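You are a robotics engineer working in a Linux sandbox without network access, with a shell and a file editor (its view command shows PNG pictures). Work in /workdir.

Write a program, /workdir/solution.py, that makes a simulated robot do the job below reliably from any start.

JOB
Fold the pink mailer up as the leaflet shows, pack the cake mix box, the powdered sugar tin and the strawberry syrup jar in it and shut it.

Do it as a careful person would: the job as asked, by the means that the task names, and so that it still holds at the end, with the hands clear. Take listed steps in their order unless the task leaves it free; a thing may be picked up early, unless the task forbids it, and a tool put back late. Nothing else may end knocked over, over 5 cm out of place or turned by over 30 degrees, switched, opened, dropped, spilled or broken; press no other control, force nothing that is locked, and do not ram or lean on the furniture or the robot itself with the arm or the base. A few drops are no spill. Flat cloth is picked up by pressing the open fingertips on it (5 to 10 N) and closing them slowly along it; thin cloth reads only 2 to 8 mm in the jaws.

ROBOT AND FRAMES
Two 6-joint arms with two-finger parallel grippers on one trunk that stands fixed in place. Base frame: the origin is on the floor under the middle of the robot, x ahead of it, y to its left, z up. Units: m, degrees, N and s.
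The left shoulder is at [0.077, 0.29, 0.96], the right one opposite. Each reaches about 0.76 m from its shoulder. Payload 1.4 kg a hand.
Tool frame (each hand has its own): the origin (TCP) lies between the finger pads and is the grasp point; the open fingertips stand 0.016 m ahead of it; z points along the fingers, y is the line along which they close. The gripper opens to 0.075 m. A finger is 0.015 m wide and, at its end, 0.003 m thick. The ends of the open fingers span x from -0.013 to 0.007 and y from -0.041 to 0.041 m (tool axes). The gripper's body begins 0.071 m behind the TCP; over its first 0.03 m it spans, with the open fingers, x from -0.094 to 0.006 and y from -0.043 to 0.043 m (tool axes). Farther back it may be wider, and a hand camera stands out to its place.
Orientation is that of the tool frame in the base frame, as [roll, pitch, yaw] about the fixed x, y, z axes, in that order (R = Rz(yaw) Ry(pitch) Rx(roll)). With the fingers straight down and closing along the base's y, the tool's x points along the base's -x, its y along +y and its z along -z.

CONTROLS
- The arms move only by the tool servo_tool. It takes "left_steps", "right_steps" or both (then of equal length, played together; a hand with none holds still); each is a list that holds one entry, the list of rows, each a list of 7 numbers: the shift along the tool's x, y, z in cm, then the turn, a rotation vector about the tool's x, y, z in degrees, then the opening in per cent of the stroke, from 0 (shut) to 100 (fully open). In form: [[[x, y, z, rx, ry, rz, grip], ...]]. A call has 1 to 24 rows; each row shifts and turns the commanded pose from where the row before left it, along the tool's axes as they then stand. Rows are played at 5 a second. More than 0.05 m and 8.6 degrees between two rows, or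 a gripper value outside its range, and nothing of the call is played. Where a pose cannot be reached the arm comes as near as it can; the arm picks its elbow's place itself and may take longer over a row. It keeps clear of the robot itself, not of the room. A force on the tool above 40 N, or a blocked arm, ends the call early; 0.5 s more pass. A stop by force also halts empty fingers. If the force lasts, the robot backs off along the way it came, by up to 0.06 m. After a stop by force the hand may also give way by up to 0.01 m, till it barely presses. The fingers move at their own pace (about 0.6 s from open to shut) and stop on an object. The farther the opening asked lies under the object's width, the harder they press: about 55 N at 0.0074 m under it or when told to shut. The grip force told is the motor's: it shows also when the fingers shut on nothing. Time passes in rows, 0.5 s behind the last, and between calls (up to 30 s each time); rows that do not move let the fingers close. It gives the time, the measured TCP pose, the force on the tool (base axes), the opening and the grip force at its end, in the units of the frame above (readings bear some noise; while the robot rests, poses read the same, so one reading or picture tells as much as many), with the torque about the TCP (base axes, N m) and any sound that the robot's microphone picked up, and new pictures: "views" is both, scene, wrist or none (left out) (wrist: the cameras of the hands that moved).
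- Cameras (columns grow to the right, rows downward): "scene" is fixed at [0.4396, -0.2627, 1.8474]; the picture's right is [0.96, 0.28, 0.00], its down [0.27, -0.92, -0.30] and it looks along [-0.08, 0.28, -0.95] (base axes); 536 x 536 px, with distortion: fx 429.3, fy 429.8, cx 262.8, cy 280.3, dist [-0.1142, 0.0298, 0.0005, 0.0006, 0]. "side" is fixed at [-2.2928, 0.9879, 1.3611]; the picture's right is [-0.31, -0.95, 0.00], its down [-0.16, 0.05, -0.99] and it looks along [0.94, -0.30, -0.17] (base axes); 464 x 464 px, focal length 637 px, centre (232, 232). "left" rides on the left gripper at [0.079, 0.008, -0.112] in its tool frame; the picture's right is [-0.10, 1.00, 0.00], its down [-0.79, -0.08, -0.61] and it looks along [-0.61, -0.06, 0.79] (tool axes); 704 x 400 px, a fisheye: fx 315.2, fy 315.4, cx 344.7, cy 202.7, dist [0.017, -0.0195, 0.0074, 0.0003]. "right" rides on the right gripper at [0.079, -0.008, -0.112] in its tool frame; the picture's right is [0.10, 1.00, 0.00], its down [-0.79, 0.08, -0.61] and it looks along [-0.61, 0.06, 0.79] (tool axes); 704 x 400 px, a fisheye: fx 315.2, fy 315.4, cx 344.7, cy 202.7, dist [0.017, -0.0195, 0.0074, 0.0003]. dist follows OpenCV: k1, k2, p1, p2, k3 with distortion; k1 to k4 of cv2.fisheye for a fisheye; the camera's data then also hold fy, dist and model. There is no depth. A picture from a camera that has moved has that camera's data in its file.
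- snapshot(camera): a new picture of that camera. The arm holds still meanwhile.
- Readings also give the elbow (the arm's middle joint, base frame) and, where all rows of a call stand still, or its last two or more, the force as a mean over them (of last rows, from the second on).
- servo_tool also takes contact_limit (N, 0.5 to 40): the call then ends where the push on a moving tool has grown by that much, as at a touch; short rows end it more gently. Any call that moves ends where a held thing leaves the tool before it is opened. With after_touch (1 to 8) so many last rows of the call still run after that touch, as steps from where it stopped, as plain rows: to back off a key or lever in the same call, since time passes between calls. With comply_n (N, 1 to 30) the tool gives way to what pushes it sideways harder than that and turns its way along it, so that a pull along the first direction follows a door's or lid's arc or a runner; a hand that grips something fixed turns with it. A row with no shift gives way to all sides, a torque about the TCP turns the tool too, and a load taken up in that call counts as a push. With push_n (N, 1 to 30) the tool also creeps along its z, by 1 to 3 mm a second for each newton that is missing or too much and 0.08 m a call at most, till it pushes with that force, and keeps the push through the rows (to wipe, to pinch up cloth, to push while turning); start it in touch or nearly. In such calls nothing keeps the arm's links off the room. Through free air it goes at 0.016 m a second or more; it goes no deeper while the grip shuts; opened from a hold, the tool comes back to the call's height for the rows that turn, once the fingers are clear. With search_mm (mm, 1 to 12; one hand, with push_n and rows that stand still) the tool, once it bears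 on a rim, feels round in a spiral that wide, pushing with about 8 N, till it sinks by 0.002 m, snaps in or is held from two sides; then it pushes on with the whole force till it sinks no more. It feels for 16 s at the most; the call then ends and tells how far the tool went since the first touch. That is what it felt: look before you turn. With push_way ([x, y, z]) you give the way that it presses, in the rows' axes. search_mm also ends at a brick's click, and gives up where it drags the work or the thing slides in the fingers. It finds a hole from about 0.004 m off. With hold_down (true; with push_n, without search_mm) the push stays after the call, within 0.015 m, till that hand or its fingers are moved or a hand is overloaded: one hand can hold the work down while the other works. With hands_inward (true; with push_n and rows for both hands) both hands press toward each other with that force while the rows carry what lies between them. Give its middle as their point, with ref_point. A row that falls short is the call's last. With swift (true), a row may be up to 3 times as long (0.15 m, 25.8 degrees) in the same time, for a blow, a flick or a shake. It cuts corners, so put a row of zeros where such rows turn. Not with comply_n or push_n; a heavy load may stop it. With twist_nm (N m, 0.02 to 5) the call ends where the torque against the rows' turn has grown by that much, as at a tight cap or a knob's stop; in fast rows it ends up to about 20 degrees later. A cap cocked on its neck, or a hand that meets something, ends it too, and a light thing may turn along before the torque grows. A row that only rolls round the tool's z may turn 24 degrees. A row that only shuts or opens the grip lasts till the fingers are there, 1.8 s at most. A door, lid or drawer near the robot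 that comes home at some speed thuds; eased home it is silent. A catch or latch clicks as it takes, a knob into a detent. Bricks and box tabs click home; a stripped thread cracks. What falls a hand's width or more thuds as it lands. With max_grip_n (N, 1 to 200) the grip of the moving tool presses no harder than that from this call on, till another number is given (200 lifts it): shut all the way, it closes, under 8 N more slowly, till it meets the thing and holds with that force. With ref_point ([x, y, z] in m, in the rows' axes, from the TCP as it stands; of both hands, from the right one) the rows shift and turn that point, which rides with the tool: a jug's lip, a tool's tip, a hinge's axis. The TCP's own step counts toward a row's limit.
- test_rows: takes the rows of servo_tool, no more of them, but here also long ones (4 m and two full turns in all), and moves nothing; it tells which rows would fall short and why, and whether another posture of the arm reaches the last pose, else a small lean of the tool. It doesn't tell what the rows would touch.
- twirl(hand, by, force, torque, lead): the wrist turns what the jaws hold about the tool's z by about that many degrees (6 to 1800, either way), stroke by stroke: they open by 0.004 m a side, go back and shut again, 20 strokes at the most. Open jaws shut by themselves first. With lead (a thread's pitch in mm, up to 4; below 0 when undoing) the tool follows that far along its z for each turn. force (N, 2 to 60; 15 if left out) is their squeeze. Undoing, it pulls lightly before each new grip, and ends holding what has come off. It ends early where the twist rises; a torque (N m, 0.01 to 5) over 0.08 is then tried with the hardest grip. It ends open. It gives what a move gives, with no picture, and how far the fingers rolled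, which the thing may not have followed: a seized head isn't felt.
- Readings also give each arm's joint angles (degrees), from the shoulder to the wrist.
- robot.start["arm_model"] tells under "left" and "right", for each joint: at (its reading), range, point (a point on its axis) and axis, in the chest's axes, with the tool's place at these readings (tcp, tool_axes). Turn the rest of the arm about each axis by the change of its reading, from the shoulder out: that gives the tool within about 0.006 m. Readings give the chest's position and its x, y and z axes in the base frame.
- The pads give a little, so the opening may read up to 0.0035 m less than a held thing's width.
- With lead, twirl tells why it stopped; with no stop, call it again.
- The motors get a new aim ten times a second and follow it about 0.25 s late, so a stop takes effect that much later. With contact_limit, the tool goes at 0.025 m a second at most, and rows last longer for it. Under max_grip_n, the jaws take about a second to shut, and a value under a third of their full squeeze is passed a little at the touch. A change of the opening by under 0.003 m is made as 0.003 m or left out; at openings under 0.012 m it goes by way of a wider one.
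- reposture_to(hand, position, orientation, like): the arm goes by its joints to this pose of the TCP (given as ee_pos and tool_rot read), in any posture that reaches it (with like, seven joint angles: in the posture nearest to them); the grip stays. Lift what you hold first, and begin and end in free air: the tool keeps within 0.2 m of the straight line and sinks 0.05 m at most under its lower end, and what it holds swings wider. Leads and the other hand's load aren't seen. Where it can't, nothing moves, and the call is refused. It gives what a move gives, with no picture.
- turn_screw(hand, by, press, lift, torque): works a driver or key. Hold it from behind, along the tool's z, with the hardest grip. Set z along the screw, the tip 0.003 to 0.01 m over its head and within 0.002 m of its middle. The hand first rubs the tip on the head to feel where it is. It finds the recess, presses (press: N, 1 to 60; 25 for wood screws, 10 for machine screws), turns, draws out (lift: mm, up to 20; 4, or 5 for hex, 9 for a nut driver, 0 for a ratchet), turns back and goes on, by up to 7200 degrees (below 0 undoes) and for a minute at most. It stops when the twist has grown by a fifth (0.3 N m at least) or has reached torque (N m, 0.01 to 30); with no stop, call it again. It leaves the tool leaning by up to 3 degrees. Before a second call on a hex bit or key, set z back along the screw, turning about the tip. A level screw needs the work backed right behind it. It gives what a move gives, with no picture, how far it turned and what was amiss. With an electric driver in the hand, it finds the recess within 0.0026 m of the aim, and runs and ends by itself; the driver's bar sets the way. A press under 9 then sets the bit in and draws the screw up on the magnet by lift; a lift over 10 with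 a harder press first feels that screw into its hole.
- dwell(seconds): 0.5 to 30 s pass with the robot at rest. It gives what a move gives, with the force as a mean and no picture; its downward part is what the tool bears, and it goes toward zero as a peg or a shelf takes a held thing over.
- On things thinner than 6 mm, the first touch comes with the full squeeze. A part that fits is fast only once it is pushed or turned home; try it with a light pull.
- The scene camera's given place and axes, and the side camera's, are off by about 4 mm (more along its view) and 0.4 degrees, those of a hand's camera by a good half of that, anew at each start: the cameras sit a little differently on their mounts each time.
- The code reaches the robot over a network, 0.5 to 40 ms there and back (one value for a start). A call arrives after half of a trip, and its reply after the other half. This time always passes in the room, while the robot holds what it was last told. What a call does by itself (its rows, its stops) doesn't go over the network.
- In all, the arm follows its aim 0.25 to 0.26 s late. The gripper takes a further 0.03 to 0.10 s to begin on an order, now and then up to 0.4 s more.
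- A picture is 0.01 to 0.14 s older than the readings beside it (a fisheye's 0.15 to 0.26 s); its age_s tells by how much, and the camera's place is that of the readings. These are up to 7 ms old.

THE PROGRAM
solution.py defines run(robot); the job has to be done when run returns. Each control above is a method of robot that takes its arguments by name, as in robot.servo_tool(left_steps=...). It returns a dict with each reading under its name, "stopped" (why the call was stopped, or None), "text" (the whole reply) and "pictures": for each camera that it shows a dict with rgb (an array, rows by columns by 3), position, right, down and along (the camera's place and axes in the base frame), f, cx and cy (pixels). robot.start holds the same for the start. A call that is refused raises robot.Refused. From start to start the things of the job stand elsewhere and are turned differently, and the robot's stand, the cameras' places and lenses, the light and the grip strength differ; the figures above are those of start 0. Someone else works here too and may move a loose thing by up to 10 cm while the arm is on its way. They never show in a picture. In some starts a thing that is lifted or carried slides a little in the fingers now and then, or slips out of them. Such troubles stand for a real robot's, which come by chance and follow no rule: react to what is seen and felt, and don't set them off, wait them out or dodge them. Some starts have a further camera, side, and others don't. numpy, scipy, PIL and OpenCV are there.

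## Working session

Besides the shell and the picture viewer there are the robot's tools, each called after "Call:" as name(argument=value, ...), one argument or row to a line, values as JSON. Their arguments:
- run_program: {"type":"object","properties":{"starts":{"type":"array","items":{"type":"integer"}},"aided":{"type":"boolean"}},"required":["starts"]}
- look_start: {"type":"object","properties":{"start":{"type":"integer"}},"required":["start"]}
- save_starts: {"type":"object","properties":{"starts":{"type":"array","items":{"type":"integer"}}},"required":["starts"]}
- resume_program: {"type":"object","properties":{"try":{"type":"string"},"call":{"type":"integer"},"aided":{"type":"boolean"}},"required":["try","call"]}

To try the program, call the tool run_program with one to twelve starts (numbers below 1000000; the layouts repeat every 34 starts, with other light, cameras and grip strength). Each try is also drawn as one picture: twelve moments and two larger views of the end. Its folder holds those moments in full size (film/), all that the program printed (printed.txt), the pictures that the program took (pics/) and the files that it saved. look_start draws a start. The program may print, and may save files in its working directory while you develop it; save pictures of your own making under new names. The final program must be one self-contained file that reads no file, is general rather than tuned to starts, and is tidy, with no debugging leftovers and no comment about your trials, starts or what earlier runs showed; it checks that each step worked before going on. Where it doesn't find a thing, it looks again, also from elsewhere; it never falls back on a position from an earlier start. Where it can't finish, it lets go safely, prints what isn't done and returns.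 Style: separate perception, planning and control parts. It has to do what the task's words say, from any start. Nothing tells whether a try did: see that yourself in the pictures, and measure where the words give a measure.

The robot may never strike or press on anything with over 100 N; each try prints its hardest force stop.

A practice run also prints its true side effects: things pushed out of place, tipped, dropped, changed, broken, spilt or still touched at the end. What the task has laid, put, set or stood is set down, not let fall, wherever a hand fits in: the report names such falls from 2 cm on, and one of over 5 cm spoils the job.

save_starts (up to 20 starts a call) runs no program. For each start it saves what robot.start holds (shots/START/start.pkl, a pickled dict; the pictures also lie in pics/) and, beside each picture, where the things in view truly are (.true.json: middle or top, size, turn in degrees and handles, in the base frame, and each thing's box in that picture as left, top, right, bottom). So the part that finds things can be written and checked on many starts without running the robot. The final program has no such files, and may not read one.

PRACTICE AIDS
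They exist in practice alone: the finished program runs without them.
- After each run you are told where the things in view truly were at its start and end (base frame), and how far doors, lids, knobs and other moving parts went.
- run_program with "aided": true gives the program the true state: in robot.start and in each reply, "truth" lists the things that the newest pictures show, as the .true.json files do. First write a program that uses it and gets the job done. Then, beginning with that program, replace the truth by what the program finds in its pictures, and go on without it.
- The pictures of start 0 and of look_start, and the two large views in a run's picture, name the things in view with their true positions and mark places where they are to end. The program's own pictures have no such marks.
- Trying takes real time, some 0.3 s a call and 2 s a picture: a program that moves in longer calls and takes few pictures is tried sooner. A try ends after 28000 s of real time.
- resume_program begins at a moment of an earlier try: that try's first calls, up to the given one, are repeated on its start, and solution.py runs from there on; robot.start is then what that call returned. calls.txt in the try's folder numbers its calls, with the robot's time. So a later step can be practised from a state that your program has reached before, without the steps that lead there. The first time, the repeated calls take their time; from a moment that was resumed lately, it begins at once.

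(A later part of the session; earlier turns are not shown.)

```bash
cd /workdir && cat src/f0_planning.py src/g_stands.py
```

```text
# ---------------------------------------------------------------------------------------------
# Planning: poses, clearance, routes
# ---------------------------------------------------------------------------------------------

@dataclass
class Way:
    """A waypoint of one hand."""
    pose: np.ndarray
    width: float = 0
    force: np.ndarray = field(default_factory=lambda: np.zeros(3))     # pressed on the world, base axes
    at: np.ndarray = field(default_factory=tip)                        # where it acts, tool frame
    angles: dict = field(default_factory=dict)                         # creases as they then stand
    touch: tuple = ()                                                  # panels that the fingers may meet
    room: float = 12                                                   # the clearance that is ample here
    carry: np.ndarray = field(default_factory=lambda: np.eye(4))       # how the mailer has then been moved

    def moved(self, F, x=0, y=0, z=0):
        """The same waypoint, shifted along the axes of frame F and without force."""
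        return replace(self, pose=shift(*F[:3, :3] @ (x, y, z)) @ self.pose, force=np.zeros(3))

    def pressing(self, F, force, at=None):
        return replace(self, force=F[:3, :3] @ np.array(force, float), at=self.at if at is None else at)


def way(F, point, camera, lean=(0, 0), width=0, finger=0, **more):
    """Fingers down at a point of frame F. The camera lies toward the heading `camera`, and the hand's
    top leans by `lean` toward x and y. `finger` picks the tip that is placed: 1, -1, or 0 for the middle."""
    at = tip(finger * width / 2)
    R = turn((-lean[1], lean[0], 0)) @ rz(camera + 180) @ DOWN
    return Way(F @ frame(R, np.array(point) - R @ at), width, at=at, **more)


class Stance:
    """An arm at a waypoint, with what is needed to measure its clearance."""

    def __init__(self, arm, w):
        (q, self.room), self.mount = arm.joints(w.pose), MOUNT[arm.hand]
        self.pose, self.width, self.load, self.spare = w.pose, w.width, arm.load, max(w.room - 12, 0) / 2
        self.true = balls(links(arm.hand, q + arm.offsets), w.width) + arm.base_error
        if w.force.any():
            q = q + arm.torques(q, w) / STIFFNESS
            self.room = min(self.room, room_of(q) + 2)
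        self.read = balls(links(arm.hand, q), w.width)

    def ease(self):
        """Room to the joint limits, the trunk's plate and the arm's own foot: 1 is ample, 0 is none."""
        over = np.concatenate([self.read, self.true])[:, ::2] - (160, 868)
        plate = np.where(over.max(1) > 0, np.hypot(*np.maximum(over, 0).T), over.max(1)) - np.tile(RADII, 2)
        foot = np.linalg.norm((self.read - self.mount).clip((-np.inf, -np.inf, 20)) - (0, 0, 20), axis=1) - RADII
        return min(self.room / 7, (plate.min() + 4) / 14, (foot[:HAND_BALLS + 5].min() - 55) / 20)

    def clearance(self, mailer, blocks=(), touch=(), wanted=12):
        """Room to the table, the mailer and the blocks, in parts of what is wanted."""
        hand = hand_points(self.width)
        points = np.vstack([apply(self.pose, np.vstack([hand, self.load])), self.true[HAND_BALLS:]])
        radii = np.r_[np.zeros(len(hand) + len(self.load)), RADII[HAND_BALLS:]]
        frames = np.array(list(mailer.frames().values()) + [b.pose for b in blocks])
        edges = np.concatenate([EDGES] + [[b.edges] for b in blocks])
        middle, half = np.array([(CARD / 2, 0)] * len(EDGES) + [(b.size[2] / 2,) * 2 for b in blocks]).T[:, :, None]
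        local = (points - frames[:, None, :3, 3]) @ frames[:, :3, :3]
        beside = (local[..., :2] @ edges[..., :2].transpose(0, 2, 1) + edges[:, None, :, 2]).max(-1)
        gaps = np.hypot(beside.clip(0), (np.abs(local[..., 2] - middle) - half).clip(0)) - radii
        height = points[:, 2] - radii - TABLE - CARD
        if touch:
            fingers = np.arange(len(points)) < (len(hand) if 'palm' in touch else 2 * len(FINGER))
            flat = (frames[:, 2, 2] > 0.99) & (np.abs(frames[:, 2, 3] - TABLE) < 10)
            met = [i for i, name in enumerate(NAMES + [b.name for b in blocks]) if name in touch or (flat[i] and name in PANELS)]
            gaps[np.ix_(met, fingers)] = np.inf
            height[fingers] += np.where(hand[fingers[:len(hand)], 2] > -20, np.inf, 4)
        return min(gaps.min() - 3, height.min()) / wanted


def arms_gap(one, other):
    """Room between stances of the two arms, as the controller reckons it and as it truly is."""
    least = np.inf
    for side in ('read', 'true'):
        a, b = (np.vstack([getattr(s, side) for s in stances]) for stances in (one, other))
        least = min(least, (cdist(a, b) - np.tile(RADII, len(one))[:, None] - np.tile(RADII, len(other))).min())
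    return (least + 3 - one[0].spare - other[0].spare) / 15


PARKED = {hand: way(np.eye(4), (250, 400 * s, 980), 180 + 20 * s) for hand, s in zip(HANDS, SIDES)}


class Option:
    """One way of making a move: its cost, the hand, and how its waypoints follow from the mailer."""

    whim = 0.0      # how much chance adds to the costs, so that a move that has failed is made in another way
    random = np.random.default_rng(0)

    def __init__(self, cost, hand, make, *args):
        self.cost, self.hand, self.make, self.args = cost + Option.whim * Option.random.random(), hand, make, args

    def ways(self, mailer):
        return self.make(mailer, *self.args)


@dataclass
class Plan:
    """The options that were chosen, one a hand. Its value is the room that they leave, less their cost."""
    value: float
    options: tuple = ()

    def ways(self, mailer):
        return {option.hand: option.ways(mailer) for option in self.options}


class Planner:
    """Rates and chooses ways for the arms among the mailer and the blocks."""

    def __init__(self, arms):
        self.arms = arms
        self.mailer = None
        self.blocks = []
        self.table = None       # lines round the part of the table that things were seen to stand on
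        self.keeper = None      # the hand that keeps hold of the mailer
        self.floor = -0.6       # the least value of a plan

    def block(self, name):
        for block in self.blocks:
            if block.name == name:
                return block
        raise Trouble(f'the {name} was not found')

    def supposing(self, **changes):
        planner = copy(self)
        vars(planner).update(changes)
        return planner

    def rate(self, hand, ways, beat=-np.inf):
        """The least room along the waypoints (1 at most), and their stances. Gives up below `beat`."""
        stances, worst = [], 1.0
        for w in ways:
            stances.append(Stance(self.arms[hand], w))
            worst = min(worst, stances[-1].ease())
            if worst <= beat:
                return worst, stances
        for w, stance in zip(ways, stances):
            mailer = Mailer(w.carry @ self.mailer.pose, {**self.mailer.angles, **w.angles})
            worst = min(worst, stance.clearance(mailer, self.blocks, w.touch, w.room))
            if worst <= beat:
                break
        return worst, stances

    def best(self, options, beside=(), floor=None, rated=None):
        """The plan of the best option. `beside` are stances of the other arm; `rated` keeps ratings from call to call."""
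        plan = Plan(self.floor if floor is None else floor)
        if self.keeper and not beside:
            beside = [Stance(self.arms[self.keeper], self.arms[self.keeper].goal)]
        for option in sorted(options, key=lambda o: o.cost):
            if 1 - option.cost <= plan.value:
                break
            if option.hand == self.keeper:
                continue
            if rated is None:
                room, stances = self.rate(option.hand, option.ways(self.mailer), plan.value + option.cost)
            else:
                if option not in rated:
                    rated[option] = self.rate(option.hand, option.ways(self.mailer), plan.value + option.cost)
                room, stances = rated[option]
            if beside and room - option.cost > plan.value:
                room = min(room, arms_gap(stances, beside))
            if room - option.cost > plan.value:
                plan = Plan(room - option.cost, (option,))
        return plan

    def best_pair(self, workers, helpers):
        """The plan of the best of the workers' options together with one of the helpers' for the other hand."""
        ranked, rated, plan = [], {}, Plan(self.floor)
        for option in workers:
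            room, stances = self.rate(option.hand, option.ways(self.mailer), self.floor + option.cost)
            ranked.append((room - option.cost, option, stances))
        for own, option, stances in sorted(ranked, key=lambda r: -r[0]):
            if own <= plan.value:
                break
            helps = self.best([o for o in helpers if o.hand != option.hand], stances, plan.value, rated)
            if helps.options:
                plan = Plan(min(own, helps.value), (option, *helps.options))
        return plan

    def route(self, goals, attempt=0):
        """Waypoints that take the hands in `goals` there through free air: hand -> list, of equal lengths; or None."""
        rng = np.random.default_rng(attempt)
        for extra, wanted in ((4, 30),) * (attempt > 0) + ((0, 20), (3, 14), (6, 10), (10, 6)):
            nodes = {hand: self._stops(hand, goals.get(hand), extra, rng) for hand in HANDS}
            legs = {}
            path = self._search(nodes, lambda a, b: self._free(nodes, legs, a, b, wanted))
            if path:
                return {hand: [w for a, b in zip(path, path[1:]) for w in legs[hand, a[k], b[k]][0]]
                        for k, hand in enumerate(HANDS) if hand in goals}
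        return None

    def _stops(self, hand, goal, extra, rng):
        """Joint angles and widths of the start, the goal and places to pass by."""
        arm = self.arms[hand]
        ends = [arm.goal] + ([goal] if goal else [])
        passes = []
        if goal:
            for end in ends:
                passes += [end.moved(np.eye(4), z=60), end.moved(end.pose, z=-60), end.moved(end.pose, z=-50).moved(np.eye(4), z=110)]
                folded = np.r_[arm.joints(end.pose)[0][0], arm.joints(PARKED[hand].pose)[0][1:]]
                passes.append(Way(arm.pose_at(folded), end.width))
            passes.append(replace(PARKED[hand], width=goal.width))
            for k in range(extra):
                near = blend(ends[k % 2].pose, PARKED[hand].pose, rng.uniform(0, 0.7))
                passes.append(Way(shift(*rng.normal((0, 0, 50), 50)) @ near, ends[k % 2].width))
        stops = [(*arm.joints(w.pose), w.width) for w in ends + passes]
        return [(q, width) for k, (q, room, width) in enumerate(stops) if k < len(ends) or room > 3]

    @staticmethod
    def _search(nodes, free):
        """Shortest path over pairs of stops; legs are tested only when they are about to be used."""
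        Q = [np.array([q for q, _ in nodes[hand]]) for hand in HANDS]
        cost = [np.abs((q[:, None] - q) * (1, 1, 1, .6, .6, .4)).max(-1) for q in Q]
        pairs = list(product(*(range(len(q)) for q in Q)))
        goal = tuple(min(1, len(q) - 1) for q in Q)

        def length(a, b):
            parts = [cost[k][a[k], b[k]] for k in (0, 1)]
            return max(parts) + 0.3 * min(parts) + 0.05

        queue, seen = [(0, 0, [(0, 0)])], set()
        while queue:
            _, gone, path = heappop(queue)
            if path[-1] in seen or (len(path) > 1 and not free(*path[-2:])):
                continue
            if path[-1] == goal:
                return path
            seen.add(path[-1])
            for pair in pairs:
                if pair not in seen:
                    far = gone + length(path[-1], pair)
                    heappush(queue, (far + length(pair, goal), far, path + [pair]))
        return None

    def _free(self, nodes, legs, a, b, wanted, count=12):
        for k, hand in enumerate(HANDS):
            if (hand, a[k], b[k]) not in legs:
                arm, (qa, wa), (qb, wb) = self.arms[hand], nodes[hand][a[k]], nodes[hand][b[k]]
                ways = [Way(arm.pose_at(qa + (qb - qa) * t), wa + (wb - wa) * t) for t in np.linspace(0, 1, count + 1)]
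                stances = [Stance(arm, w) for w in ways]
                ok = True
                if a[k] != b[k]:
                    rooms = [min(s.ease() * 2, s.clearance(self.mailer, self.blocks, (), wanted)) for s in stances]
                    ok = self._keeps(rooms, a[k] == 0, b[k] == 1)
                legs[hand, a[k], b[k]] = ways[1:], stances, ok
        (_, left, left_ok), (_, right, right_ok) = (legs[hand, a[k], b[k]] for k, hand in enumerate(HANDS))
        gaps = [arms_gap([one], [other]) * 15 / wanted for one, other in zip(left, right)] if left_ok and right_ok else None
        return bool(gaps) and self._keeps(gaps, a == (0, 0), all(k == min(1, len(nodes[hand]) - 1) for k, hand in zip(b, HANDS)))

    @staticmethod
    def _keeps(rooms, from_start, to_goal):
        """Whether a leg keeps its room; next to the route's ends it may have as little as they have."""
        needed = np.ones(len(rooms))
        fade = np.linspace(0, 1.5, len(rooms))
        if from_start:
            needed = np.minimum(needed, rooms[0] - 0.1 + fade)
        if to_goal:
            needed = np.minimum(needed, rooms[-1] - 0.1 + fade[::-1])
        return bool((np.array(rooms) >= needed).all())
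# ---------------------------------------------------------------------------------------------
# Planning: where the mailer has to stand
# ---------------------------------------------------------------------------------------------

# For each stage: the value at which its plans have ample room, and the places (x, y, heading) round which the
# arms have the reach for it. Near CENTRE they have it for all stages. Each place has its mirror image.
CENTRE = (380, 95, -88)
FLAT = list(product((325, 345, 365, 385, 405, 425), range(0, 241, 30), range(-100, -45, 10)))
STAGES = {
    'inner': (0.5, FLAT),
    'front': (0.4, [(x, y, a) for x, y, a in FLAT if x >= np.interp(a, [-80, -70, -60], [380, 360, 325])]),
    'back ear': (0.4, list(product((325, 345, 365, 380), range(0, 181, 30), range(-100, -55, 10)))),
    'front ear': (0.4, FLAT),
    'crank': (0.2, [(x + 2.3 * (a + 90), y, a) for x, y, a in product((335, 350, 365), range(45, 251, 25), range(-90, -55, 5))]),
    'box': (0.4, list(product((380, 400, 420), range(5, 131, 30), (-90,))))}


def with_mirrored(places):
    places = np.array(places, float)
    return np.vstack([places, places * (1, -1, -1) - (0, 0, 180)])


def stage_plans(planner, stage):
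    """The plans for what is left to do of a stage."""
    mailer = planner.mailer

    def given(angles):
        return planner.supposing(mailer=mailer.bent(angles), keeper=None)

    if stage == 'crank':
        ahead = crank_advance(planner)
        yield crank_plan(planner, ahead)
        yield roll_plan(planner.supposing(mailer=Mailer(mailer.pose @ shift(y=ahead - 25), {**mailer.angles, 'back': 86})), -crank_side(mailer))
    elif stage == 'box':
        angles = {(name, side): 90 for name in ('outer', 'rim', 'inner') for side in SIDES}
        for side in SIDES:
            if mailer.angle(('outer', side)) < 70:
                yield roll_plan(given({}), side)
        for name in [('wing', side) for side in SIDES if mailer.angle(('wing', side)) < 80]:
            yield wing_plan(given(angles), name[1])
            angles[name] = 90
        yield lid_plan(given({**angles, 'lid': 0, 'flap': 0}))
    else:
        for name in [n for n in NAMES if kind(n) == stage and mailer.angle(n) < LEAST[stage]]:
            if stage == 'front ear':
                yield front_ear_plan(planner, name[1])
                continue
            if mailer.angle(name) < LIFTED:
                yield pinch_lift_plan(planner, name)
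            if stage != 'inner':
                yield scoop_plan(given({name: max(mailer.angle(name), 15)}), name)


def stage_value(planner, stage, beat):
    """How well a stage can be done where the mailer stands; `beat` if no better than that."""
    value = STAGES[stage][0]
    for plan in stage_plans(planner.supposing(floor=beat), stage):
        value = min(value, plan.value)
        if value <= beat:
            break
    return value


def margins(planner, places, blocks=None):
    """How far the mailer would keep off the other things at each of the places."""
    frames = np.array(list(Mailer(np.eye(4), planner.mailer.angles).frames().values()))
    rim, poses = rim_points(frames)[::2], poses_of(places, TABLE)
    blocks = [b for b in planner.blocks if b.packed is None] if blocks is None else blocks
    return np.min([np.full(len(poses), 99)] + [outside(carried(inverse(b.pose) @ poses, rim), b.edges).min(1) for b in blocks], axis=0)


def crank_advance(planner):
    """How far the mailer is to slide away from the trunk while its back wall is raised, to give the next hand room."""
    mailer = planner.mailer
    x, _, a = with_mirrored([place_of(mailer.pose)])[int(crank_side(mailer) > 0)]
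    raised = planner.supposing(mailer=mailer.bent({'back': 90}))
    steps = np.linspace(np.clip(np.interp(wrap(a + 90), [0, 15, 30], [406, 412, 445]) - x, 15, 60), 10, 6)
    return steps[np.argmax(np.minimum(margins(raised, [place_of(mailer.pose @ shift(y=far - 8)) for far in steps]), 3))]


def riders(planner):
    """The board and the goods that stand on it."""
    board = planner.block('board')
    return [b for b in planner.blocks if b.name != 'leaflet' and outside(apply(inverse(board.pose), b.pose[:3, 3]), board.edges) < 0]


def choose_stand(planner, stage, shunned=()):
    """The pose for a stage, or None if the mailer may stay where it is. The board may be in its way, at a cost.
    At the `shunned` places the arms have met their limits."""
    here, (ample, places) = place_of(planner.mailer.pose), STAGES[stage]
    places, weights, board = with_mirrored([CENTRE] + places), np.array([1, 1, 3]), riders(planner)
    pressed = np.array(list(product((-1, 1), (-1, 1), [0]))) * ((200, 30, 0) if stage == 'inner' else (110, 70, 0))
    drawback = np.maximum(outside(carried(poses_of(np.vstack([places, here]), TABLE), pressed), planner.table).max(1), 0) / 100
    for place in shunned:
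        drawback += 0.3 * np.exp(-(((np.vstack([places, here]) - place) * weights / 35) ** 2).sum(1))
    fixed = margins(planner, places, [b for b in planner.blocks if b not in board and b.packed is None])
    costs = (np.interp(fixed, [-100, 5, 30], [3, 0.15, 0]) + np.interp(margins(planner, places, board), [-100, -50, 4, 10, 35], [2, 0.6, 0.35, 0.15, 0]) +
             cdist(places * weights, with_mirrored([CENTRE]) * weights).min(1) / 1200 +
             np.linalg.norm((places - here) * weights, axis=1) / 2000 + drawback[:-1] + 0.1)
    chosen, value = None, stage_value(planner, stage, planner.floor) - drawback[-1] - (stage == 'crank') * 0.05
    value = -np.inf if value <= planner.floor else value
    for k in np.argsort(costs)[:25]:
        if ample - costs[k] > value:
            pose = poses_of([places[k]], TABLE)[0]
            supposed = planner.supposing(mailer=replace(planner.mailer, pose=pose))
            found = stage_value(supposed, stage, max(value + costs[k], planner.floor))
            if found > max(value + costs[k], planner.floor):
                chosen, value = pose, found - costs[k]
    return chosen


def board_shifts(planner):
    """Vectors by which the board can be shifted without leaving the table or meeting other things, the shortest first."""
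    board, moving = planner.block('board'), riders(planner)
    rim = apply(board.pose, board.ring(0)[0])
    for far, toward in product((30, 45, 60, 80, 105), range(0, 360, 20)):
        by = far * np.array([cos(toward), sin(toward), 0])
        room = [outside(apply(inverse(b.pose), rim + by), b.edges).min() for b in planner.blocks if b not in moving]
        room.append(margins(planner, [place_of(planner.mailer.pose)], [board.at(shift(*by) @ board.pose)])[0])
        if min(room) > 10 and outside(board.pose[:3, 3] + by, planner.table) < -25:
            yield by


def clearing_shift(planner, target):
    """How to shift the board out of the way of the mailer's target pose; None if it need not be, or cannot."""
    board, place = planner.block('board'), [place_of(target)]
    if margins(planner, place, [board])[0] < 7:
        return next((by for by in board_shifts(planner) if margins(planner, place, [board.at(shift(*by) @ board.pose)])[0] > 20 and
                     shove_plan(planner.supposing(floor=0.2), by).options), None)
    return None


def nearing_shift(planner, good, value):
    """How to shift the board so that taking a good on it is worth more than `value`; None if there is no such way."""
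    def distance(by):
        return min(np.linalg.norm(good.pose[:3, 3] + by - MOUNT[hand]) for hand in HANDS)

    chosen = None
    shifts = sorted(board_shifts(planner), key=distance) if good in riders(planner) else []
    for far in (45, 60, 80, 105):
        for by in [by for by in shifts if abs(np.linalg.norm(by) - far) < 1][:2]:
            found = take_value(planner, {b.name: shift(*by) for b in riders(planner)}, good) - far / 1000
            if found > value and shove_plan(planner.supposing(floor=0), by).options:
                chosen, value = by, found
    return chosen


def packing_move(planner, good):
    """What to do next to get a good into the box: 'carry' or 'turn' it by a plan, or 'shift' the board by a vector."""
    direct = pack_plan(planner, good)
    if direct.value > 0.3:
        return 'carry', direct
    fetch = fetch_plan(planner, good)
    if fetch.value > 0.45:
        return 'carry', fetch
    turn_plan = Plan(0) if good.round else nudge_plan(planner, good)
    if turn_plan.options:
        return 'turn', turn_plan
    plan = max(direct, fetch, key=lambda p: p.value)
    by = nearing_shift(planner, good, max(plan.value, 0) + 0.1)
    return ('carry', plan) if by is None else ('shift', by)


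def next_stop(planner, target):
    """Where to slide the mailer next on its way to the target pose, keeping off the other things."""
    start, end = place_of(planner.mailer.pose), place_of(target)
    detours = np.random.default_rng(0).normal(0, 1, (120, 3)) * np.outer(np.linspace(0, 1, 120), (70, 70, 18))
    wanted = min(*margins(planner, [start, end]), 12)

    def cost(detour):
        via = (start + end) / 2 + detour
        tight = wanted - margins(planner, np.vstack([np.linspace(start, via, 6), np.linspace(via, end, 6)])).min()
        return max(tight - 2, 0) + 0.05 * np.linalg.norm(detour * (1, 1, 3))

    detour = min(detours, key=cost)
    leg = (start + end) / 2 + detour - start if detour.any() else end - start
    return poses_of([start + leg / np.ceil(max(np.linalg.norm(leg[:2]) / 170, abs(leg[2]) / 36, 1e-3))], TABLE)[0]
```

```bash
cd /workdir && sed -n 240,305p src/f1_steps.py; cat tools/log tools/sum tools/exp; cat dev/lab.py
```

```text
        lift = [lifting(wall, start + more, overlap, width)
                for wall, more, overlap, width in [(0, 0, 20, 0), (5, 14, 20, 0), (15, 27, 24, 0), (35, 27, 28, 10), (55, 26, 30, 30)]]
        lift += [pushing(72, start + 21, 38, 24, 52, (1.3, 0)), pushing(86, start + 18, radius, 20, 56, (1.8, -1)),
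                 pushing(90, start + 35, radius, 18, 58, (2.8, -3))]
        lift = [lift[0].moved(E, y=-50, z=50), lift[0].moved(E, y=-16)] + lift
    else:
        lift = [pushing(first + part * (90 - first), start + more, radius, 20, 56, force)
                for part, more, force in [(0, 0, (0, 0)), (0.4, 4, (0.9, -0.6)), (0.8, 9, (1.6, -1.3)), (1, 13, (2.4, -2.2))]]
        lift = [lift[0].moved(E, y=-25, z=55), lift[0].moved(E, y=-10, z=10)] + lift
    top = lift[-1].angles[rim] + lift[-1].angles[inner]
    lift += [pushing(90, *more) for more in [(75, radius, 15, 56, (1.8, -3.8)), (95, radius, 14, 48, (1.4, -4)), (103, radius, 14, 37, (1.2, -4.5))]
             if more[0] > top + 5]
    close = []
    for t, (top, r, back, force) in zip(np.linspace(0, 1, 5), [(115, 0, 10, (1, -5)), (135, 2, 4, (0.6, -5)), (148, 8, 0, (0.3, -4)),
                                                               (156, 20, 0, (0, -2)), (160, 33, 0, (0, -1))]):
        angles = state(90, top)
        point = spot(angles, radius + r) * (1 - t, 1, 1) + (t * side * 10, 0, 0)
        w = way(E, point, camera, (lean + t * (-side * WALL_LEAN - lean), -back), point[1] + 4.5, finger, angles=angles,
                touch=touch + (('front ear', side), ('back ear', side), 'palm'))
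        close.append(w.pressing(E, (0, *force)))
    return lift + close + [astride(mailer, side, 18, 13), astride(mailer, side, 13, 15, 22, 6)]


def astride(mailer, side, height, width, press=0, cant=0):
    """Jaws on both faces of a rolled side, leaning clear of the lid. From low enough the palm bears on the rim;
    a hand that is canted about it pushes the inner wall's foot outward."""
    angles = {('outer', side): 90, ('rim', side): 90, ('inner', side): 90}
    w = way(mailer.pose, (side * 104.5, 10, height), -90, (0, -WALL_LEAN), width, angles=angles,
            touch=(*angles, ('front ear', side), ('back ear', side), 'palm'))
    w.pose = w.pose @ about(rx(-cant * side * np.sign(w.pose[:3, 1] @ mailer.pose[:3, 0])), HEEL)
    return w.pressing(mailer.pose, (0.65 * side * cant, 0, -press), HEEL) if press else w


def seat_ways(mailer, side):
    down = astride(mailer, side, 20, 44)
    return [down.moved(down.pose, z=-85), down]


def seat_plan(planner, side):
    return planner.best([Option(0, HANDS[side > 0], seat_ways, side)])


def roll_plan(planner, side):
    return planner.best([Option(0.004 * abs(lean - 25) + 0.01 * (35 - tilt) - 0.004 * along, HANDS[side > 0], roll_ways,
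                                side, side * along, 90 + side * 90, -side * lean, tilt)
                         for along, lean, tilt in product((0, -12), (18, 25, 32), (35, 28))])


# Where the goods stand in the box, and how far the hand leans away from the lid to set them there.
PLACES = {'tin': ((32, 28), (38, 42)), 'cake': ((-32, 4), (26, 32)), 'jar': ((37, -28), (21, 26))}
WEIGHT = {'cake': 1.9, 'tin': 0.8, 'jar': 1.0}       # N


def grasp_of(good, lean, tilt=0, skew=0):
    """Open jaws round a good that stands at the origin, across its width."""
    F = frame(rz(skew) @ ry(tilt), (0, 0, good.size[2] - np.interp(lean, [45, 60], [17, 13])))
    return way(F, (0, 2 + lean / 20, 0), -90, (0, -lean), min(OPEN, good.size[0] + 22), touch=(good.name, 'board'), room=6)


def set_at(grasp, pose, **changes):
    return replace(grasp, pose=pose @ grasp.pose, **changes)


def take_ways(grasp, source):
    down = set_at(grasp, source)
    return [down.moved(down.pose, z=-15).moved(source, z=50), down]
#!/bin/bash
cat $(ls -d /workdir/runs/* | tail -1)/log.txt
#!/bin/bash
# sum RUN : short summary of each start of a run
for d in /workdir/runs/$1_*; do echo "### $(basename $d)"; grep -E "^==|^!!|broke|Stopped|END|FAILED|Error|stay where" $d/log.txt | grep -v "left the tool" | sed -E 's/^== ([0-9]+) .* t=([0-9]+) call.*/\1@\2/; s/; the commanded pose.*//; s/\(the readings are from after the stop\)//; s/the force on the tool passed its limit at/F/' | grep -v "broke off: stopped" | awk '/^[0-9]+@/{printf "%s ",$0;next}{print substr($0,1,130)}'; done
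#!/bin/bash
# exp "ARGS of Lab" : writes a dev solution.py
cat > /workdir/solution.py <<F
import os; os.environ['OMP_NUM_THREADS']=os.environ['OPENBLAS_NUM_THREADS']='1'
import sys; sys.path.insert(0,'/workdir/dev')
from lab import *
def run(robot): Lab(robot,$1).play()
F
import sys,os,pickle,glob,time,traceback
sys.path[:0]=['/workdir/dev','/workdir/tools']
for f in sorted(glob.glob('/workdir/src/*.py')): exec(compile(open(f).read(),f,'exec'))
from PIL import Image
np.set_printoptions(precision=1,suppress=True,linewidth=190)
TN={'front wall':'front','back wall':'back','lid':'lid','front flap':'flap','flap':'flap','lid flap':'flap','tuck flap':'flap'}
for s_,n_ in((1,'right'),(-1,'left')):
    for a_,b_ in(('front ear',)*2,('back ear',)*2,('outer wall','outer'),('wall top','rim'),('inner wall','inner'),('lid wing','wing'),('wing','wing')): TN[n_+' '+a_]=(b_,s_)
def vec(v): return '('+','.join('%.0f'%x for x in v).replace('-0','0')+')'
def short(n): return n[:2] if isinstance(n,str) else 'lr'[n[1]>0]+'.'+''.join(w[:2] for w in n[0].split())
def true_mailer(things,old=None):
    T={t['name'].replace('pink mailer ',''):t for t in things}; ang=dict(old.angles) if old else {}
    for k,t in T.items():
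        if 'now' in t: ang[TN[k]]=t['now']
    A=[];B=[]
    for k,v in{'front wall':(0,-66.5),'back wall':(0,66.5),'right outer wall':(108.2,0),'left outer wall':(-108.2,0),'pink mailer':(0,0)}.items():
        if k in T: A.append(v); B.append(np.array(T[k].get('pivot',T[k]['centre'])[:2])*1000)
    if len(A)<2: return Mailer(old.pose,ang) if old else None
    A=np.array(A);B=np.array(B);a=A-A.mean(0);b=B-B.mean(0)
    th=np.degrees(np.arctan2((a[:,0]*b[:,1]-a[:,1]*b[:,0]).sum(),(a*b).sum()))
    return Mailer(frame(rz(th),[*(B.mean(0)-rz(th)[:2,:2]@A.mean(0)),740]),ang)
def describe(m): return 'M(%.0f,%.0f,%.1f) '%(*m.pose[:2,3],heading(m.pose))+' '.join('%s=%.0f'%(short(k),v) for k,v in m.angles.items() if abs(v)>1.5)
class Tap:
    """wraps robot: keeps truth, numbers calls, saves pictures with state"""
    def __init__(s,robot): s.r=robot; s.start=robot.start; s.Refused=robot.Refused; s.m=None; s.n=s.m_n=0; s.things={}; s.rig=None; s.note(robot.start)
    def note(s,r):
        if 't' in r: s.last=r
        if r.get('truth'):
            s.m=true_mailer(r['truth'],s.m); s.things.update({t['name']:t for t in r['truth']})
    def __getattr__(s,k):
        def f(**a):
            r=getattr(s.r,k)(**a); s.n+=1; s.m_n=s.n if k=='servo_tool' else s.m_n; s.note(r) if k!='test_rows' else 0
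            if k=='test_rows' and 'row ' in r['text'][6:] and 'short' in r['text']: print('!?',s.last['t'],*[l[:1]+' '+l[l.find('(row'):][:85] for l in r['text'].split('\n') if 'short' in l])
            if k!='test_rows':
                if r['stopped'] or 'short' in r['text']: print('!!',r['t'],(r['stopped'] or '').split(';')[0][11:],*[l[-75:] for l in r['text'].split('\n') if 'short' in l])
                for l in r['text'].split('\n'):
                    if any(k in l.lower() for k in('sound','hear','click','thud','microph')): print('    %.1f'%r['t'],l)
            return r
        return f
class LabEyes(Eyes):
    def view(s,hand,picture=None):
        picture=picture or s.rig.picture(hand); v=Eyes.view(s,hand,picture); s.count=getattr(s,'count',0)+1; v.tag='%03d%s'%(s.count,hand[0]); t=s.rig.robot
        pickle.dump((picture,s.rig.arms,hand,s.greys[hand],s.tracker.state,s.tracker.cov,t.m,t.things,s.planner.blocks),open('v_%s.pkl'%v.tag,'wb')); return v
    def tell(s,tag,views,ok,before):
        m,t=s.planner.mailer,s.rig.robot.m; o=[]; c=place_of(m.pose)-before
        sup=[(v.tag,*s.tracker.support([v])) for v in views]; o+=['%s:%d/%d'%x for x in sup if not ok or x[1]<.8*x[2] or x[2]<40]
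        if np.abs(c*(1,1,2)).max()>7: o.append('c'+vec(c))
        if t:
            d=place_of(m.pose)-place_of(t.pose)
            if np.abs((d-getattr(s,'d',99))*(1,1,2)).max()>4: s.d=d; o.append('d'+vec(d))
            e={n:m.angle(n)-t.angle(n) for n in NAMES[1:]}
            for k in SIDES: e['inner',k]+=e.pop(('rim',k))
            o+=['%s%+.0f'%(short(n),x) for n,x in e.items() if abs(x)>2.5+2*(kind(n)=='inner')]
        news=s.job.news(None if t else m)
        if o or news or not ok: print('  ',views[0].tag[:3],'' if ok else 'FAILED',*o,'|',news)
    def follow(s,views,loose=()):
        b=place_of(s.planner.mailer.pose); ok=Eyes.follow(s,views,loose); s.tell('look',views,ok,b); return ok
    def discover(s,views):
        b=place_of(s.planner.mailer.pose); ok=Eyes.discover(s,views); s.tell('discover',views,ok,b); return ok
    def find(s,block,views,reach,spin):
        b=place_of(block.pose); q=Eyes.find(s,block,views,reach,spin); t=[t for n,t in s.rig.robot.things.items() if block.name in n.split() and 'centre' in t]
        print('   find',block.name,views[-1].tag,'%.2f'%q,vec(place_of(block.pose)),*['d'+vec(block.pose[:2,3]-1000*np.array(t['centre'][:2])) for t in t[:1]]); return q
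class Lab(Job):
    def __init__(s,robot,run=None,call=0,stop=99,probe=True):
        sys.stdout=open('log.txt','w',buffering=1); s.robot=Tap(robot); s.stop,s.probe,s.seen,s.first,s.clock=stop,probe,[],0,time.process_time()
        Job.__init__(s,Rig(s.robot)); s.eyes=LabEyes(s.rig,s.planner); s.eyes.job=s; s.rig.trace=lambda h,x: s.note('  x'+vec(x),s.mailer.pose,h,truth=s.probe>1)
        if run:
            t=robot.start['t']; f=min(glob.glob('/workdir/runs/%s*/st_*.pkl'%run),key=lambda f:abs(float(f.split('st_')[-1][:-4])-t))
            arms,s.robot.m,s.robot.n,s.robot.things,s.eyes.tracker,s.eyes.greys,s.eyes.count,pl,s.first,more=pickle.load(open(f,'rb')); print('resume',t,f[-13:],'step',s.first)
            s.robot.n=s.robot.m_n=call or s.robot.n; s.eyes.tracker.locked=getattr(s.eyes.tracker,'locked',set()); s.arms.update(arms); vars(s.planner).update(pl); vars(s).update(more); s.eyes.publish()
    def save(s):
        pickle.dump((s.arms,s.robot.m,s.robot.m_n,s.robot.things,s.eyes.tracker,s.eyes.greys,getattr(s.eyes,'count',0),{k:v for k,v in vars(s.planner).items() if k!='arms'},s.k,
                     {k:v for k,v in vars(s).items() if k in('home',)}),open('st_%.1f.pkl'%s.robot.last['t'],'wb'))
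    def begin(s,k,step,args):
        s.k=k; s.save(); print('== %d %s%s t=%.0f call %d cpu %.0f'%(k,step.__name__,args,s.robot.last['t'],s.robot.m_n,time.process_time()-s.clock))
        if k>=s.stop: raise SystemExit
    def attempt(s,move,*a):
        s.save(); print(' -%d'%s.robot.m_n,end=''); return Job.attempt(s,move,*a)
    def play(s):
        try: s.work(s.first)
        except SystemExit: pass
        except Exception: print(traceback.format_exc()[-900:])
        print('END t=%.0f'%s.robot.last['t'],describe(s.robot.m) if s.robot.m else '')
    def news(s,m=None):
        m=m or s.robot.m; o=[]; seen=s.seen=s.seen or {'p':0}
        if np.abs((place_of(m.pose)-seen['p'])*(1,1,2)).max()>3.5: seen['p']=place_of(m.pose); o.append('M'+vec(seen['p']))
        for n in NAMES[1:]:
            if abs(m.angle(n)-seen.get(n,0))>1.6: seen[n]=m.angle(n); o.append('%s=%.0f'%(short(n),seen[n]))
        return ' '.join(o)
    def note(s,tag,*a,truth=0):
        if not a or isinstance(a[0],Way): return print(' ',tag,' || '.join(show(s.planner,w) for w in a))
        if truth and s.probe and s.robot.m: s.robot.snapshot(camera='scene')
        if s.probe>2: print('pic',s.robot.n+1); s.robot.snapshot(camera=a[1])
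        F,o=a[0],''
        for h in a[1:]:
            r=s.arms[h]; o+=' %s e%s F%s w%.0f'%(h[0].upper(),vec(-r.miss()@F[:3,:3]),vec(r.force@F[:3,:3]),r.width)
        print('    ',tag,o,'|',s.news() if s.robot.m else '',*(['%.1f/%.1f/%.1f'%(s.robot.m.angle(('outer',k)),s.robot.m.angle(('rim',k)),sum(s.robot.m.angle((n,k)) for n in('outer','rim','inner'))) for k in [SIDES[HANDS.index(a[1])]*-1]] if truth>1 and s.robot.m else []))
def load_view(f):
    pic,arms,hand,greys,state,cov,m,things,blocks=pickle.load(open(f,'rb')); tr=Tracker(); tr.state,tr.cov=state,cov
    v=View(pic,arms[hand],arms[OTHER[hand]],np.median(greys,axis=0) if len(greys)>4 else None); v.pic=pic; v.things=things; v.blocks=blocks; return v,tr,m
def guarded(f):
    def run(robot):
        try: f(robot)
        except Exception: print(traceback.format_exc()[-700:])
    return run
def fake(x,y,yaw,angles={}):
    arms={}
    for h in HANDS:
        T=PARKED[h].pose; arms[h]=Arm(h,{h+'_tool_rot':Rotation.from_matrix(T[:3,:3]).as_euler('xyz',degrees=True),h+'_ee_pos':T[:3,3]/1000,h+'_force':[0,0,0],h+'_gripper_width':0})
    p=Planner(arms); p.mailer=Mailer(frame(rz(yaw),(x,y,740)),dict(angles)); return p
def show(p,w):
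    T=inverse(p.mailer.pose)@w.pose; z=-T[:3,2]; t=np.degrees(np.arccos(z[2])); return '%s cam%.0f lean%s'%(vec(apply(T,w.at)),heading(T),vec(z[:2]/max(np.hypot(*z[:2]),1e-9)*t))
def why(p,hand,ways):
    """worst joint room, plate gap and nearest panel"""
    o=[]
    for i,w in enumerate(ways):
        st=Stance(p.arms[hand],w); q=np.degrees(p.arms[hand].joints(w.pose)[0]); m=p.mailer.bent(w.angles)
        c=st.clearance(m,p.blocks,w.touch,1); who=''
        if c<12:
            hp=hand_points(w.width); pts=np.vstack([apply(w.pose,hp),st.true[HAND_BALLS:]]); rad=np.r_[np.zeros(len(hp)),RADII[HAND_BALLS:]]; b=(1e9,'')
            for k,(n,F) in enumerate(m.frames().items()):
                l=apply(inverse(F),pts); g=np.hypot((l[:,:2]@EDGES[k][:,:2].T+EDGES[k][:,2]).max(1).clip(0),l[:,2]-1.5)-rad
                if n in w.touch or (w.touch and F[2,2]>.99 and abs(F[2,3]-740)<10): g[:2*len(FINGER)]=1e9
                j=g.argmin(); b=min(b,(g[j],short(n)+':'+(str(hp[j].astype(int).tolist()).replace(' ','') if j<len(hp) else 'B%d'%(j-len(hp)+HAND_BALLS))))
            who='%.0f'%c+(b[1] if b[0]-3<c+.5 else 'table')
        j=np.minimum(q-np.degrees(LOW),np.degrees(HIGH)-q).argmin()
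        e=('j%d=%.0f/r%.0f'%(j,q[j],st.room) if st.room<7 else 'plate%.1f'%st.ease() if st.ease()<1 else '')
        if e or who: o.append('%d[%s %s]'%(i,e,who))
    return ' '.join(o)
def why2(p,hand,ways,other):
    b=Stance(p.arms[OTHER[hand]],other); o=[]
    for i,w in enumerate(ways):
        a=Stance(p.arms[hand],w); g=np.minimum(cdist(a.read,b.read),cdist(a.true,b.true))-RADII[:,None]-RADII
        if g.min()<12: o.append('%d[%.0f %d-%d]'%(i,g.min(),*np.unravel_index(g.argmin(),g.shape)))
    return ' '.join(o)
```

```bash
cd /workdir && tools/sum 084; echo; sed -n '/^== 14/,$p' runs/084_start127/log.txt | cut -c1-220
```

```text
### 084_start102
0@0 1@44 2@168 3@196 4@343 5@413 6@459 7@491 8@517 9@604 10@642  -777A move broke off: the hands do not reach there
 -780A move broke off: the hands do not reach there
 -783A move broke off: the hands do not reach there
Stopped: the tabs of a side do not click in. Not done: rolling a side in, packing the goods, folding a wing, shutting the lid, put
END t=752 M(357,74,-88.2) r.baea=90 r.ou=90 ba=88 r.ri=92 r.in=87 r.frea=90 fr=88 l.baea=87 l.ou=52 l.frea=86 l.in=78 l.ri=33
### 084_start111
0@0 1@57 2@91 3@118 4@328 5@388 6@439 7@532 8@558 9@590 A move broke off: a hand is caught on something
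A move broke off: a hand is caught on something
A move broke off: a hand is caught on something
   087 FAILED 087r:63/140 ba-3 r.ou+9 r.in+29 r.wi+3 l.baea-3 l.wi-3 | M(381,195,-93) ba=92 r.baea=88 r.ou=51 r.ri=18 r.in=80
Stopped: the tabs of a side do not click in. Not done: rolling a side in, packing the goods, folding a wing, shutting the lid, put
END t=744 M(379,193,-92.2) fr=90 ba=40 r.ou=51 l.frea=92 r.frea=92 l.baea=73 r.baea=88 r.ri=18 l.in=19 r.in=80
### 084_start114
0@0 1@47 A move broke off: a pose is out of reach
2@132 3@160 4@310 !! 412.2  arm can't take that pose from this posture; short by 0.0 m and 4.0 degrees)
A move broke off: a pose could not be reached
5@479 6@529 A move broke off: a pose is out of reach
A move broke off: a pose is out of reach
7@653 8@681 9@712 10@778 Stopped: the tabs of a side do not click in. Not done: rolling a side in, packing the goods, folding a wing, shutting the lid, put
END t=1051 M(386,108,-87.0) ba=89 r.ou=90 fr=89 r.in=99 r.baea=90 r.ri=80 r.frea=90 l.ou=90 l.baea=90 l.frea=90 l.ri=92 l.in=87
### 084_start117
0@0 1@48 2@96 3@132 4@202 5@276 6@335 7@407 8@439 A move broke off: a pose is out of reach
   066 FAILED 066l:4/282 067r:20/173 d(-41,42,-5) ba-23 r.baea+10 | M(403,-193,-116) ba=22
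   068 FAILED 068l:12/236 069r:7/218 ba-23 r.baea+10 | 
   072 FAILED 072r:11/150 fr+20 ba-24 fl-3 r.baea+10 l.baea-3 | 
   075 FAILED 075r:19/153 fr+21 ba-24 fl-4 r.baea+10 r.ou-3 l.baea-3 | 
A move broke off: the jaws missed the back ear
   078 FAILED 078r:39/159 fr+22 ba-26 fl-4 r.baea+19 r.ou-4 | 
   081 FAILED 081r:37/161 fr+21 ba-22 li-4 fl-4 r.baea+19 r.ou-3 | 
A move broke off: the jaws missed the back ear
Stopped: the back wall does not stand. Not done: raising the back wall, rolling a side in, packing the goods, folding a wing, shut
END t=566 M(401,-192,-116.4) fr=85 l.frea=94 ba=22 l.in=17 l.baea=92 r.baea=66 r.frea=92 r.in=18
### 084_start119
0@0 1@49 2@75 3@104 4@214 5@268 6@338 7@412 8@437 9@467 10@514 11@599 12@711    089 FAILED 089r:0/0 | 
13@777 A move broke off: no free route for the arms
A move broke off: the jaws missed the jar
A move broke off: the jaws missed the jar
A move broke off: the jaws missed the jar
   107 FAILED 107r:0/0 | 
14@963 15@1020 16@1049 17@1117 END t=1138 M(388,54,-92.9) r.frea=90 r.ri=88 r.in=92 ba=91 r.ou=90 fr=89 l.ou=90 r.baea=90 l.baea=90 l.frea=90 l.ri=93 l.in=86 l.w
### 084_start125
0@0 1@47 2@110 3@136 4@220 5@288 6@336 7@367 8@402 9@434 10@488 11@560 12@619 13@654 A move broke off: the jaws missed the jar
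A move broke off: the jaws missed the jar
A move broke off: the jaws missed the jar
A move broke off: the jaws missed the jar
A move broke off: the jaws missed the jar
A move broke off: the jaws missed the jar
A move broke off: the jaws missed the jar
A move broke off: the jaws missed the jar
Stopped: the jar could not be packed. Not done: packing the goods, folding a wing, shutting the lid, putting the board back
END t=837 M(395,116,-87.8) l.frea=90 l.ou=90 fr=89 l.ri=88 l.in=92 l.baea=90 ba=89 r.frea=90 r.ou=90 r.baea=90 r.ri=82 r.in=97
### 084_start126
0@0 1@43 2@111 3@139 4@239 5@315 6@369 7@404 8@432 9@462 A move broke off: the side is not between the jaws
10@530 11@608 12@643 Stopped: the tin is not to be seen. Not done: packing the goods, folding a wing, shutting the lid, putting the board back
END t=696 M(381,34,-89.5) r.frea=90 fr=89 l.ou=90 l.frea=90 r.ri=82 r.ou=90 ba=89 l.ri=93 r.in=97 l.baea=90 l.in=86 r.baea=90
### 084_start127
0@0 1@47 2@177 3@202 A move broke off: a hand is caught on something
4@358 5@434 6@481 7@540 A move broke off: no free route for the arms
A move broke off: no free route for the arms
A move broke off: no free route for the arms
8@616 9@643 !! 653.0 row 4 (right hand): F 40 N 
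10@727 11@831 12@874 13@915 14@1068 15@1137 16@1205  -1335A move broke off: the hands do not reach there
 -1364A move broke off: the hands do not reach there
 -1393A move broke off: the hands do not reach the flap
 -1447A move broke off: the hands do not reach the flap
Stopped: the lid does not stay shut. Not done: shutting the lid, putting the board back
END t=1454 M(436,92,-89.7) r.ou=90 ba=90 r.baea=90 r.ri=75 fr=89 r.frea=90 r.in=105 r.wi=86 li=8 l.ou=90 l.baea=90 l.wi=80 l.frea=
### 084_start130
0@0 1@43 2@73 3@101 4@178 5@257 6@305 7@372 8@400 9@457 10@509 !! 570.4  arm can't take that pose from this posture; short by 0.0 m and 4.0 degrees)
A move broke off: a pose could not be reached
!! 592.5 row 5 (right hand): the arm was blocked
11@638 !! 654.7 row 2 (right hand): the arm was blocked (hand on something outside)
12@697 13@729 14@816 15@868 16@906  -1025A move broke off: the hands do not reach the flap
 -1079A move broke off: the hands do not reach the flap
 -1083A move broke off: the hands do not reach the flap
Stopped: the lid does not stay shut. Not done: shutting the lid, putting the board back
END t=1004 M(447,107,-93.5) fr=89 r.frea=90 l.frea=90 r.ou=90 l.ou=90 ba=89 r.ri=85 l.ri=78 r.baea=90 l.baea=90 r.in=95 l.in=101 l
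### 084_start132
0@0 1@42 2@70 3@98 4@181 5@267 6@318 7@350 A move broke off: no free route for the arms
8@416 9@447 10@493 11@576 12@616 13@649 14@685 15@740 16@771 17@840 END t=845 M(372,65,-89.3) l.frea=90 fr=89 l.ou=90 l.ri=80 r.frea=90 l.in=99 l.baea=90 ba=91 r.in=100 r.ri=79 r.ou=90 l.wi=90 li=91

== 14 fold[('wing', 1)] t=1068 call 1068 cpu 205
  stand box (380,65,-90) -0.53 
 -1068  carryL 1.00 (-104,10,30) cam-90 lean(0,-34)
   142  | M(378,56,-92) l.ri=93
 -1087  wingRL 0.90 (143,92,135) cam-90 lean(25,0) || (-55,-66,52) cam-180 lean(-15,0)
     sweep  R e(8,3,-2) F(1,-3,0) w0 L e(2,0,-2) F(0,1,13) w3 | li=-5 r.wi=168
   146  | r.wi=88
== 15 fold[('wing', -1)] t=1137 call 1112 cpu 248
  stand box (380,35,-90) -0.35 
 -1112  carryR 0.17 (104,10,30) cam-90 lean(0,-34)
   148  li-3 | li=-2
   149  c(55,7,1) li-3 | M(435,33,-89) r.in=102 r.wi=87
  stand box (380,35,-90) -0.35 
 -1137  carryL 1.00 (-105,10,30) cam-90 lean(0,-34)
   152  | M(384,30,-90) l.in=88
 -1156  wingLR -0.25 (-142,95,134) cam-90 lean(-25,0) || (75,-67,52) cam0 lean(15,0)
     sweep  L e(-2,0,-1) F(-2,-2,0) w0 R e(-1,1,0) F(1,1,13) w3 | li=-5 l.wi=167
   156  li+3 | l.wi=88
== 16 close[] t=1205 call 1181 cpu 266
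  stand box (380,95,-88) 0.01 
 -1181  carryL 0.27 (-105,10,30) cam-90 lean(0,-34)
   158  | li=-2
   159  c(50,-13,-3) l.wi+6 | M(429,73,-93) l.ri=91 l.wi=84
  stand box (380,95,-88) 0.01 
 -1206  carryL 0.28 (-104,10,30) cam-90 lean(0,-34)
   161  l.wi+5 | 
   162  c(52,-1,-1) d(-2,7,1) l.wi+15 | M(436,86,-90) l.wi=74
 -1231  <laR 0.12 (65,69,249) cam-0 lean(50,0)
   164  li+3 l.wi+14 | 
     twist  R e(-1,0,-1) F(-1,0,4) w2 | li=3 fl=78
     alone  L e(-3,-1,4) F(0,1,4) w71 R e(0,1,-1) F(-2,0,-2) w30 | fl=81
     tuck  L e(-3,-5,-15) F(0,-1,2) w68 | fl=124
     tuck  L e(-5,6,-12) F(0,4,1) w33 | fl=145
     tuck  L e(-5,6,3) F(-1,3,2) w35 | M(422,86,-90) ba=91 li=18
     tuck  L e(0,17,20) F(-1,3,4) w35 | M(407,79,-89) li=21 fl=161 l.ri=95 l.in=84
     tuck  L e(2,27,37) F(-2,4,9) w39 | M(395,74,-87) fl=172
     tuck  L e(3,35,52) F(-3,6,15) w44 | 
     tuck  L e(4,30,43) F(-2,3,9) w46 | M(388,72,-86) fl=159
     tuck  L e(4,17,15) F(-1,-2,6) w49 | M(376,72,-87) li=18 fl=133
     tuck  L e(2,28,29) F(-1,-2,12) w56 | li=12 fl=123
     tuck  L e(3,26,44) F(-1,-3,17) w59 | ba=89 li=18 fl=116
     tuck  L e(2,22,36) F(-1,-4,24) w59 | li=20
   165  c(-66,25,54) fl+9 l.wi+15 | M(369,111,-36) li=2 fl=80
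  stand box (380,95,-88) 0.30 
 -1307  carryR -0.35 (104,10,30) cam-90 lean(0,-34)
   167  c(5,35,-4) li-4 fl+8 l.wi+14 | M(376,146,-40) li=7
  carryR -0.39 (104,10,30) cam-90 lean(0,-34)
   168  fl+3 l.wi+14 | li=4 fl=82
   169  c(46,29,-1) li-4 fl-10 l.wi+14 | M(420,132,-62) li=8 fl=94 r.ri=76 r.wi=85
  stand box (380,95,-88) 0.30 
 -1335A move broke off: the hands do not reach there
   171  fl-3 l.wi+14 | 
  stand box (380,95,-88) 0.30 
 -1339  carryR -0.26 (105,10,30) cam-90 lean(0,-34)
   173  fl-10 l.wi+10 | li=6 fl=102
   174  c(51,1,0) fl-5 l.wi+11 | M(431,97,-88) li=8 fl=100
  stand box (380,95,-88) 0.30 
 -1364A move broke off: the hands do not reach there
   176  fl-4 l.wi+10 | 
  stand box (380,95,-88) 0.30 
 -1368  carryR -0.55 (104,10,30) cam-90 lean(0,-34)
   178  l.wi+5 | fl=102
   179  c(52,9,1) l.wi+4 | M(437,95,-89) fl=100 r.in=103 r.wi=81
 -1393A move broke off: the hands do not reach the flap
   181  fl+3 l.wi+5 | 
  stand box (380,95,-88) -0.33 
 -1397  carryL -0.19 (-105,10,30) cam-90 lean(0,-34)
   183  li+3 fl+4 | li=6
   184  c(54,-3,-1) fl+4 l.wi-5 | M(440,90,-90) li=9 l.ri=93 l.in=86 l.wi=80
  stand box (380,95,-88) -0.33 
 -1422  carryR -0.20 (105,10,30) cam-90 lean(0,-34)
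   186  li+4 l.wi-3 | li=6 fl=102
   187  c(50,8,0) fl+3 r.wi-4 l.wi-3 | M(436,92,-90) li=8 fl=100 r.ri=75 r.wi=86
 -1447A move broke off: the hands do not reach the flap
   189  l.wi-4 | 
Stopped: the lid does not stay shut. Not done: shutting the lid, putting the board back
END t=1454 M(436,92,-89.7) r.ou=90 ba=90 r.baea=90 r.ri=75 fr=89 r.frea=90 r.in=105 r.wi=86 li=8 l.ou=90 l.baea=90 l.wi=80 l.frea=90 fl=100 l.ri=93 l.in=86
```

```bash
cd /workdir && ls runs/084_start127 | grep -v -E "^(v_|st_)" ; sed -n '1110,1140p' runs/084_start127/calls.txt | cut -c1-260; sed -n '/^== 14/,$p' runs/084_start130/log.txt | cut -c1-200 | head -70
```

```text
calls.txt
film
film.png
log.txt
pics
printed.txt
solution.py
1110 1133.4 s servo_tool
1111 1133.9 s test_rows
1112 1137.2 s servo_tool
1113 1137.3 s snapshot
1114 1137.3 s snapshot
1115 1152.0 s test_rows
1116 1154.7 s servo_tool
1117 1154.7 s snapshot
1118 1154.9 s test_rows
1119 1156.9 s servo_tool
1120 1156.9 s test_rows
1121 1157.8 s servo_tool
1122 1157.9 s test_rows
1123 1158.8 s servo_tool
1124 1158.8 s test_rows
1125 1159.8 s servo_tool
1126 1159.8 s test_rows
1127 1160.8 s servo_tool
1128 1160.8 s test_rows
1129 1162.5 s servo_tool
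1130 1162.6 s test_rows
1131 1163.4 s servo_tool
1132 1163.5 s test_rows
1133 1164.4 s servo_tool
1134 1164.4 s test_rows
1135 1165.8 s servo_tool
1136 1166.0 s test_rows
1137 1168.7 s servo_tool
1138 1168.7 s snapshot
1139 1168.8 s snapshot
1140 1169.4 s test_rows
== 14 fold[('wing', 1)] t=816 call 910 cpu 118
 -910  wingRL 0.92 (143,94,135) cam-93 lean(35,-10) || (-30,-66,52) cam0 lean(-15,0)
     sweep  R e(3,2,0) F(1,-3,0) w0 L e(-4,-7,-4) F(2,2,5) w3 | ba=88 li=-5 r.wi=166
   106  | li=-1 r.wi=90
== 15 fold[('wing', -1)] t=868 call 945 cpu 140
 -945  wingLR 0.51 (-142,94,135) cam-90 lean(-25,0) || (75,-66,52) cam-0 lean(15,0)
REALIGN left False (np.float64(16.438379355237878), np.float64(0.22058568996403682))
     sweep  L e(-2,5,5) F(-2,-3,0) w0 R e(-1,0,1) F(3,0,9) w3 | li=-6 l.wi=172
   110  | li=-1 l.wi=90
== 16 close[] t=906 call 975 cpu 155
  stand box (380,125,-90) 0.09 
 -975  carryR 0.18 (104,10,30) cam-90 lean(0,-34)
   113  c(50,4,1) r.wi+6 | M(442,113,-92) r.ri=89 r.in=91 r.wi=82
  stand box (380,125,-90) 0.09 
 -1000  carryR 0.17 (104,10,30) cam-90 lean(0,-34)
   115  r.wi+6 | 
   116  c(51,8,0) d(-10,17,4) r.wi+13 | M(445,109,-93) r.wi=75 l.ri=78
 -1025A move broke off: the hands do not reach the flap
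   118  r.wi+13 | 
  stand box (380,125,-90) 0.30 
 -1029  carryR 0.17 (104,10,30) cam-90 lean(0,-34)
   120  r.wi+13 | 
   121  c(50,8,0) r.wi+11 | ba=89 r.ri=86 r.in=94
  stand box (380,125,-90) 0.30 
 -1054  carryR 0.18 (104,10,30) cam-90 lean(0,-34)
   123  r.wi+11 | 
   124  c(53,7,0) r.wi+11 | 
 -1079A move broke off: the hands do not reach the flap
   126  r.wi+12 | 
 -1083A move broke off: the hands do not reach the flap
   128  r.wi+12 | 
Stopped: the lid does not stay shut. Not done: shutting the lid, putting the board back
END t=1004 M(447,107,-93.5) fr=89 r.frea=90 l.frea=90 r.ou=90 l.ou=90 ba=89 r.ri=85 l.ri=78 r.baea=90 l.baea=90 r.in=95 l.in=101 l.wi=90 r.wi=77
```

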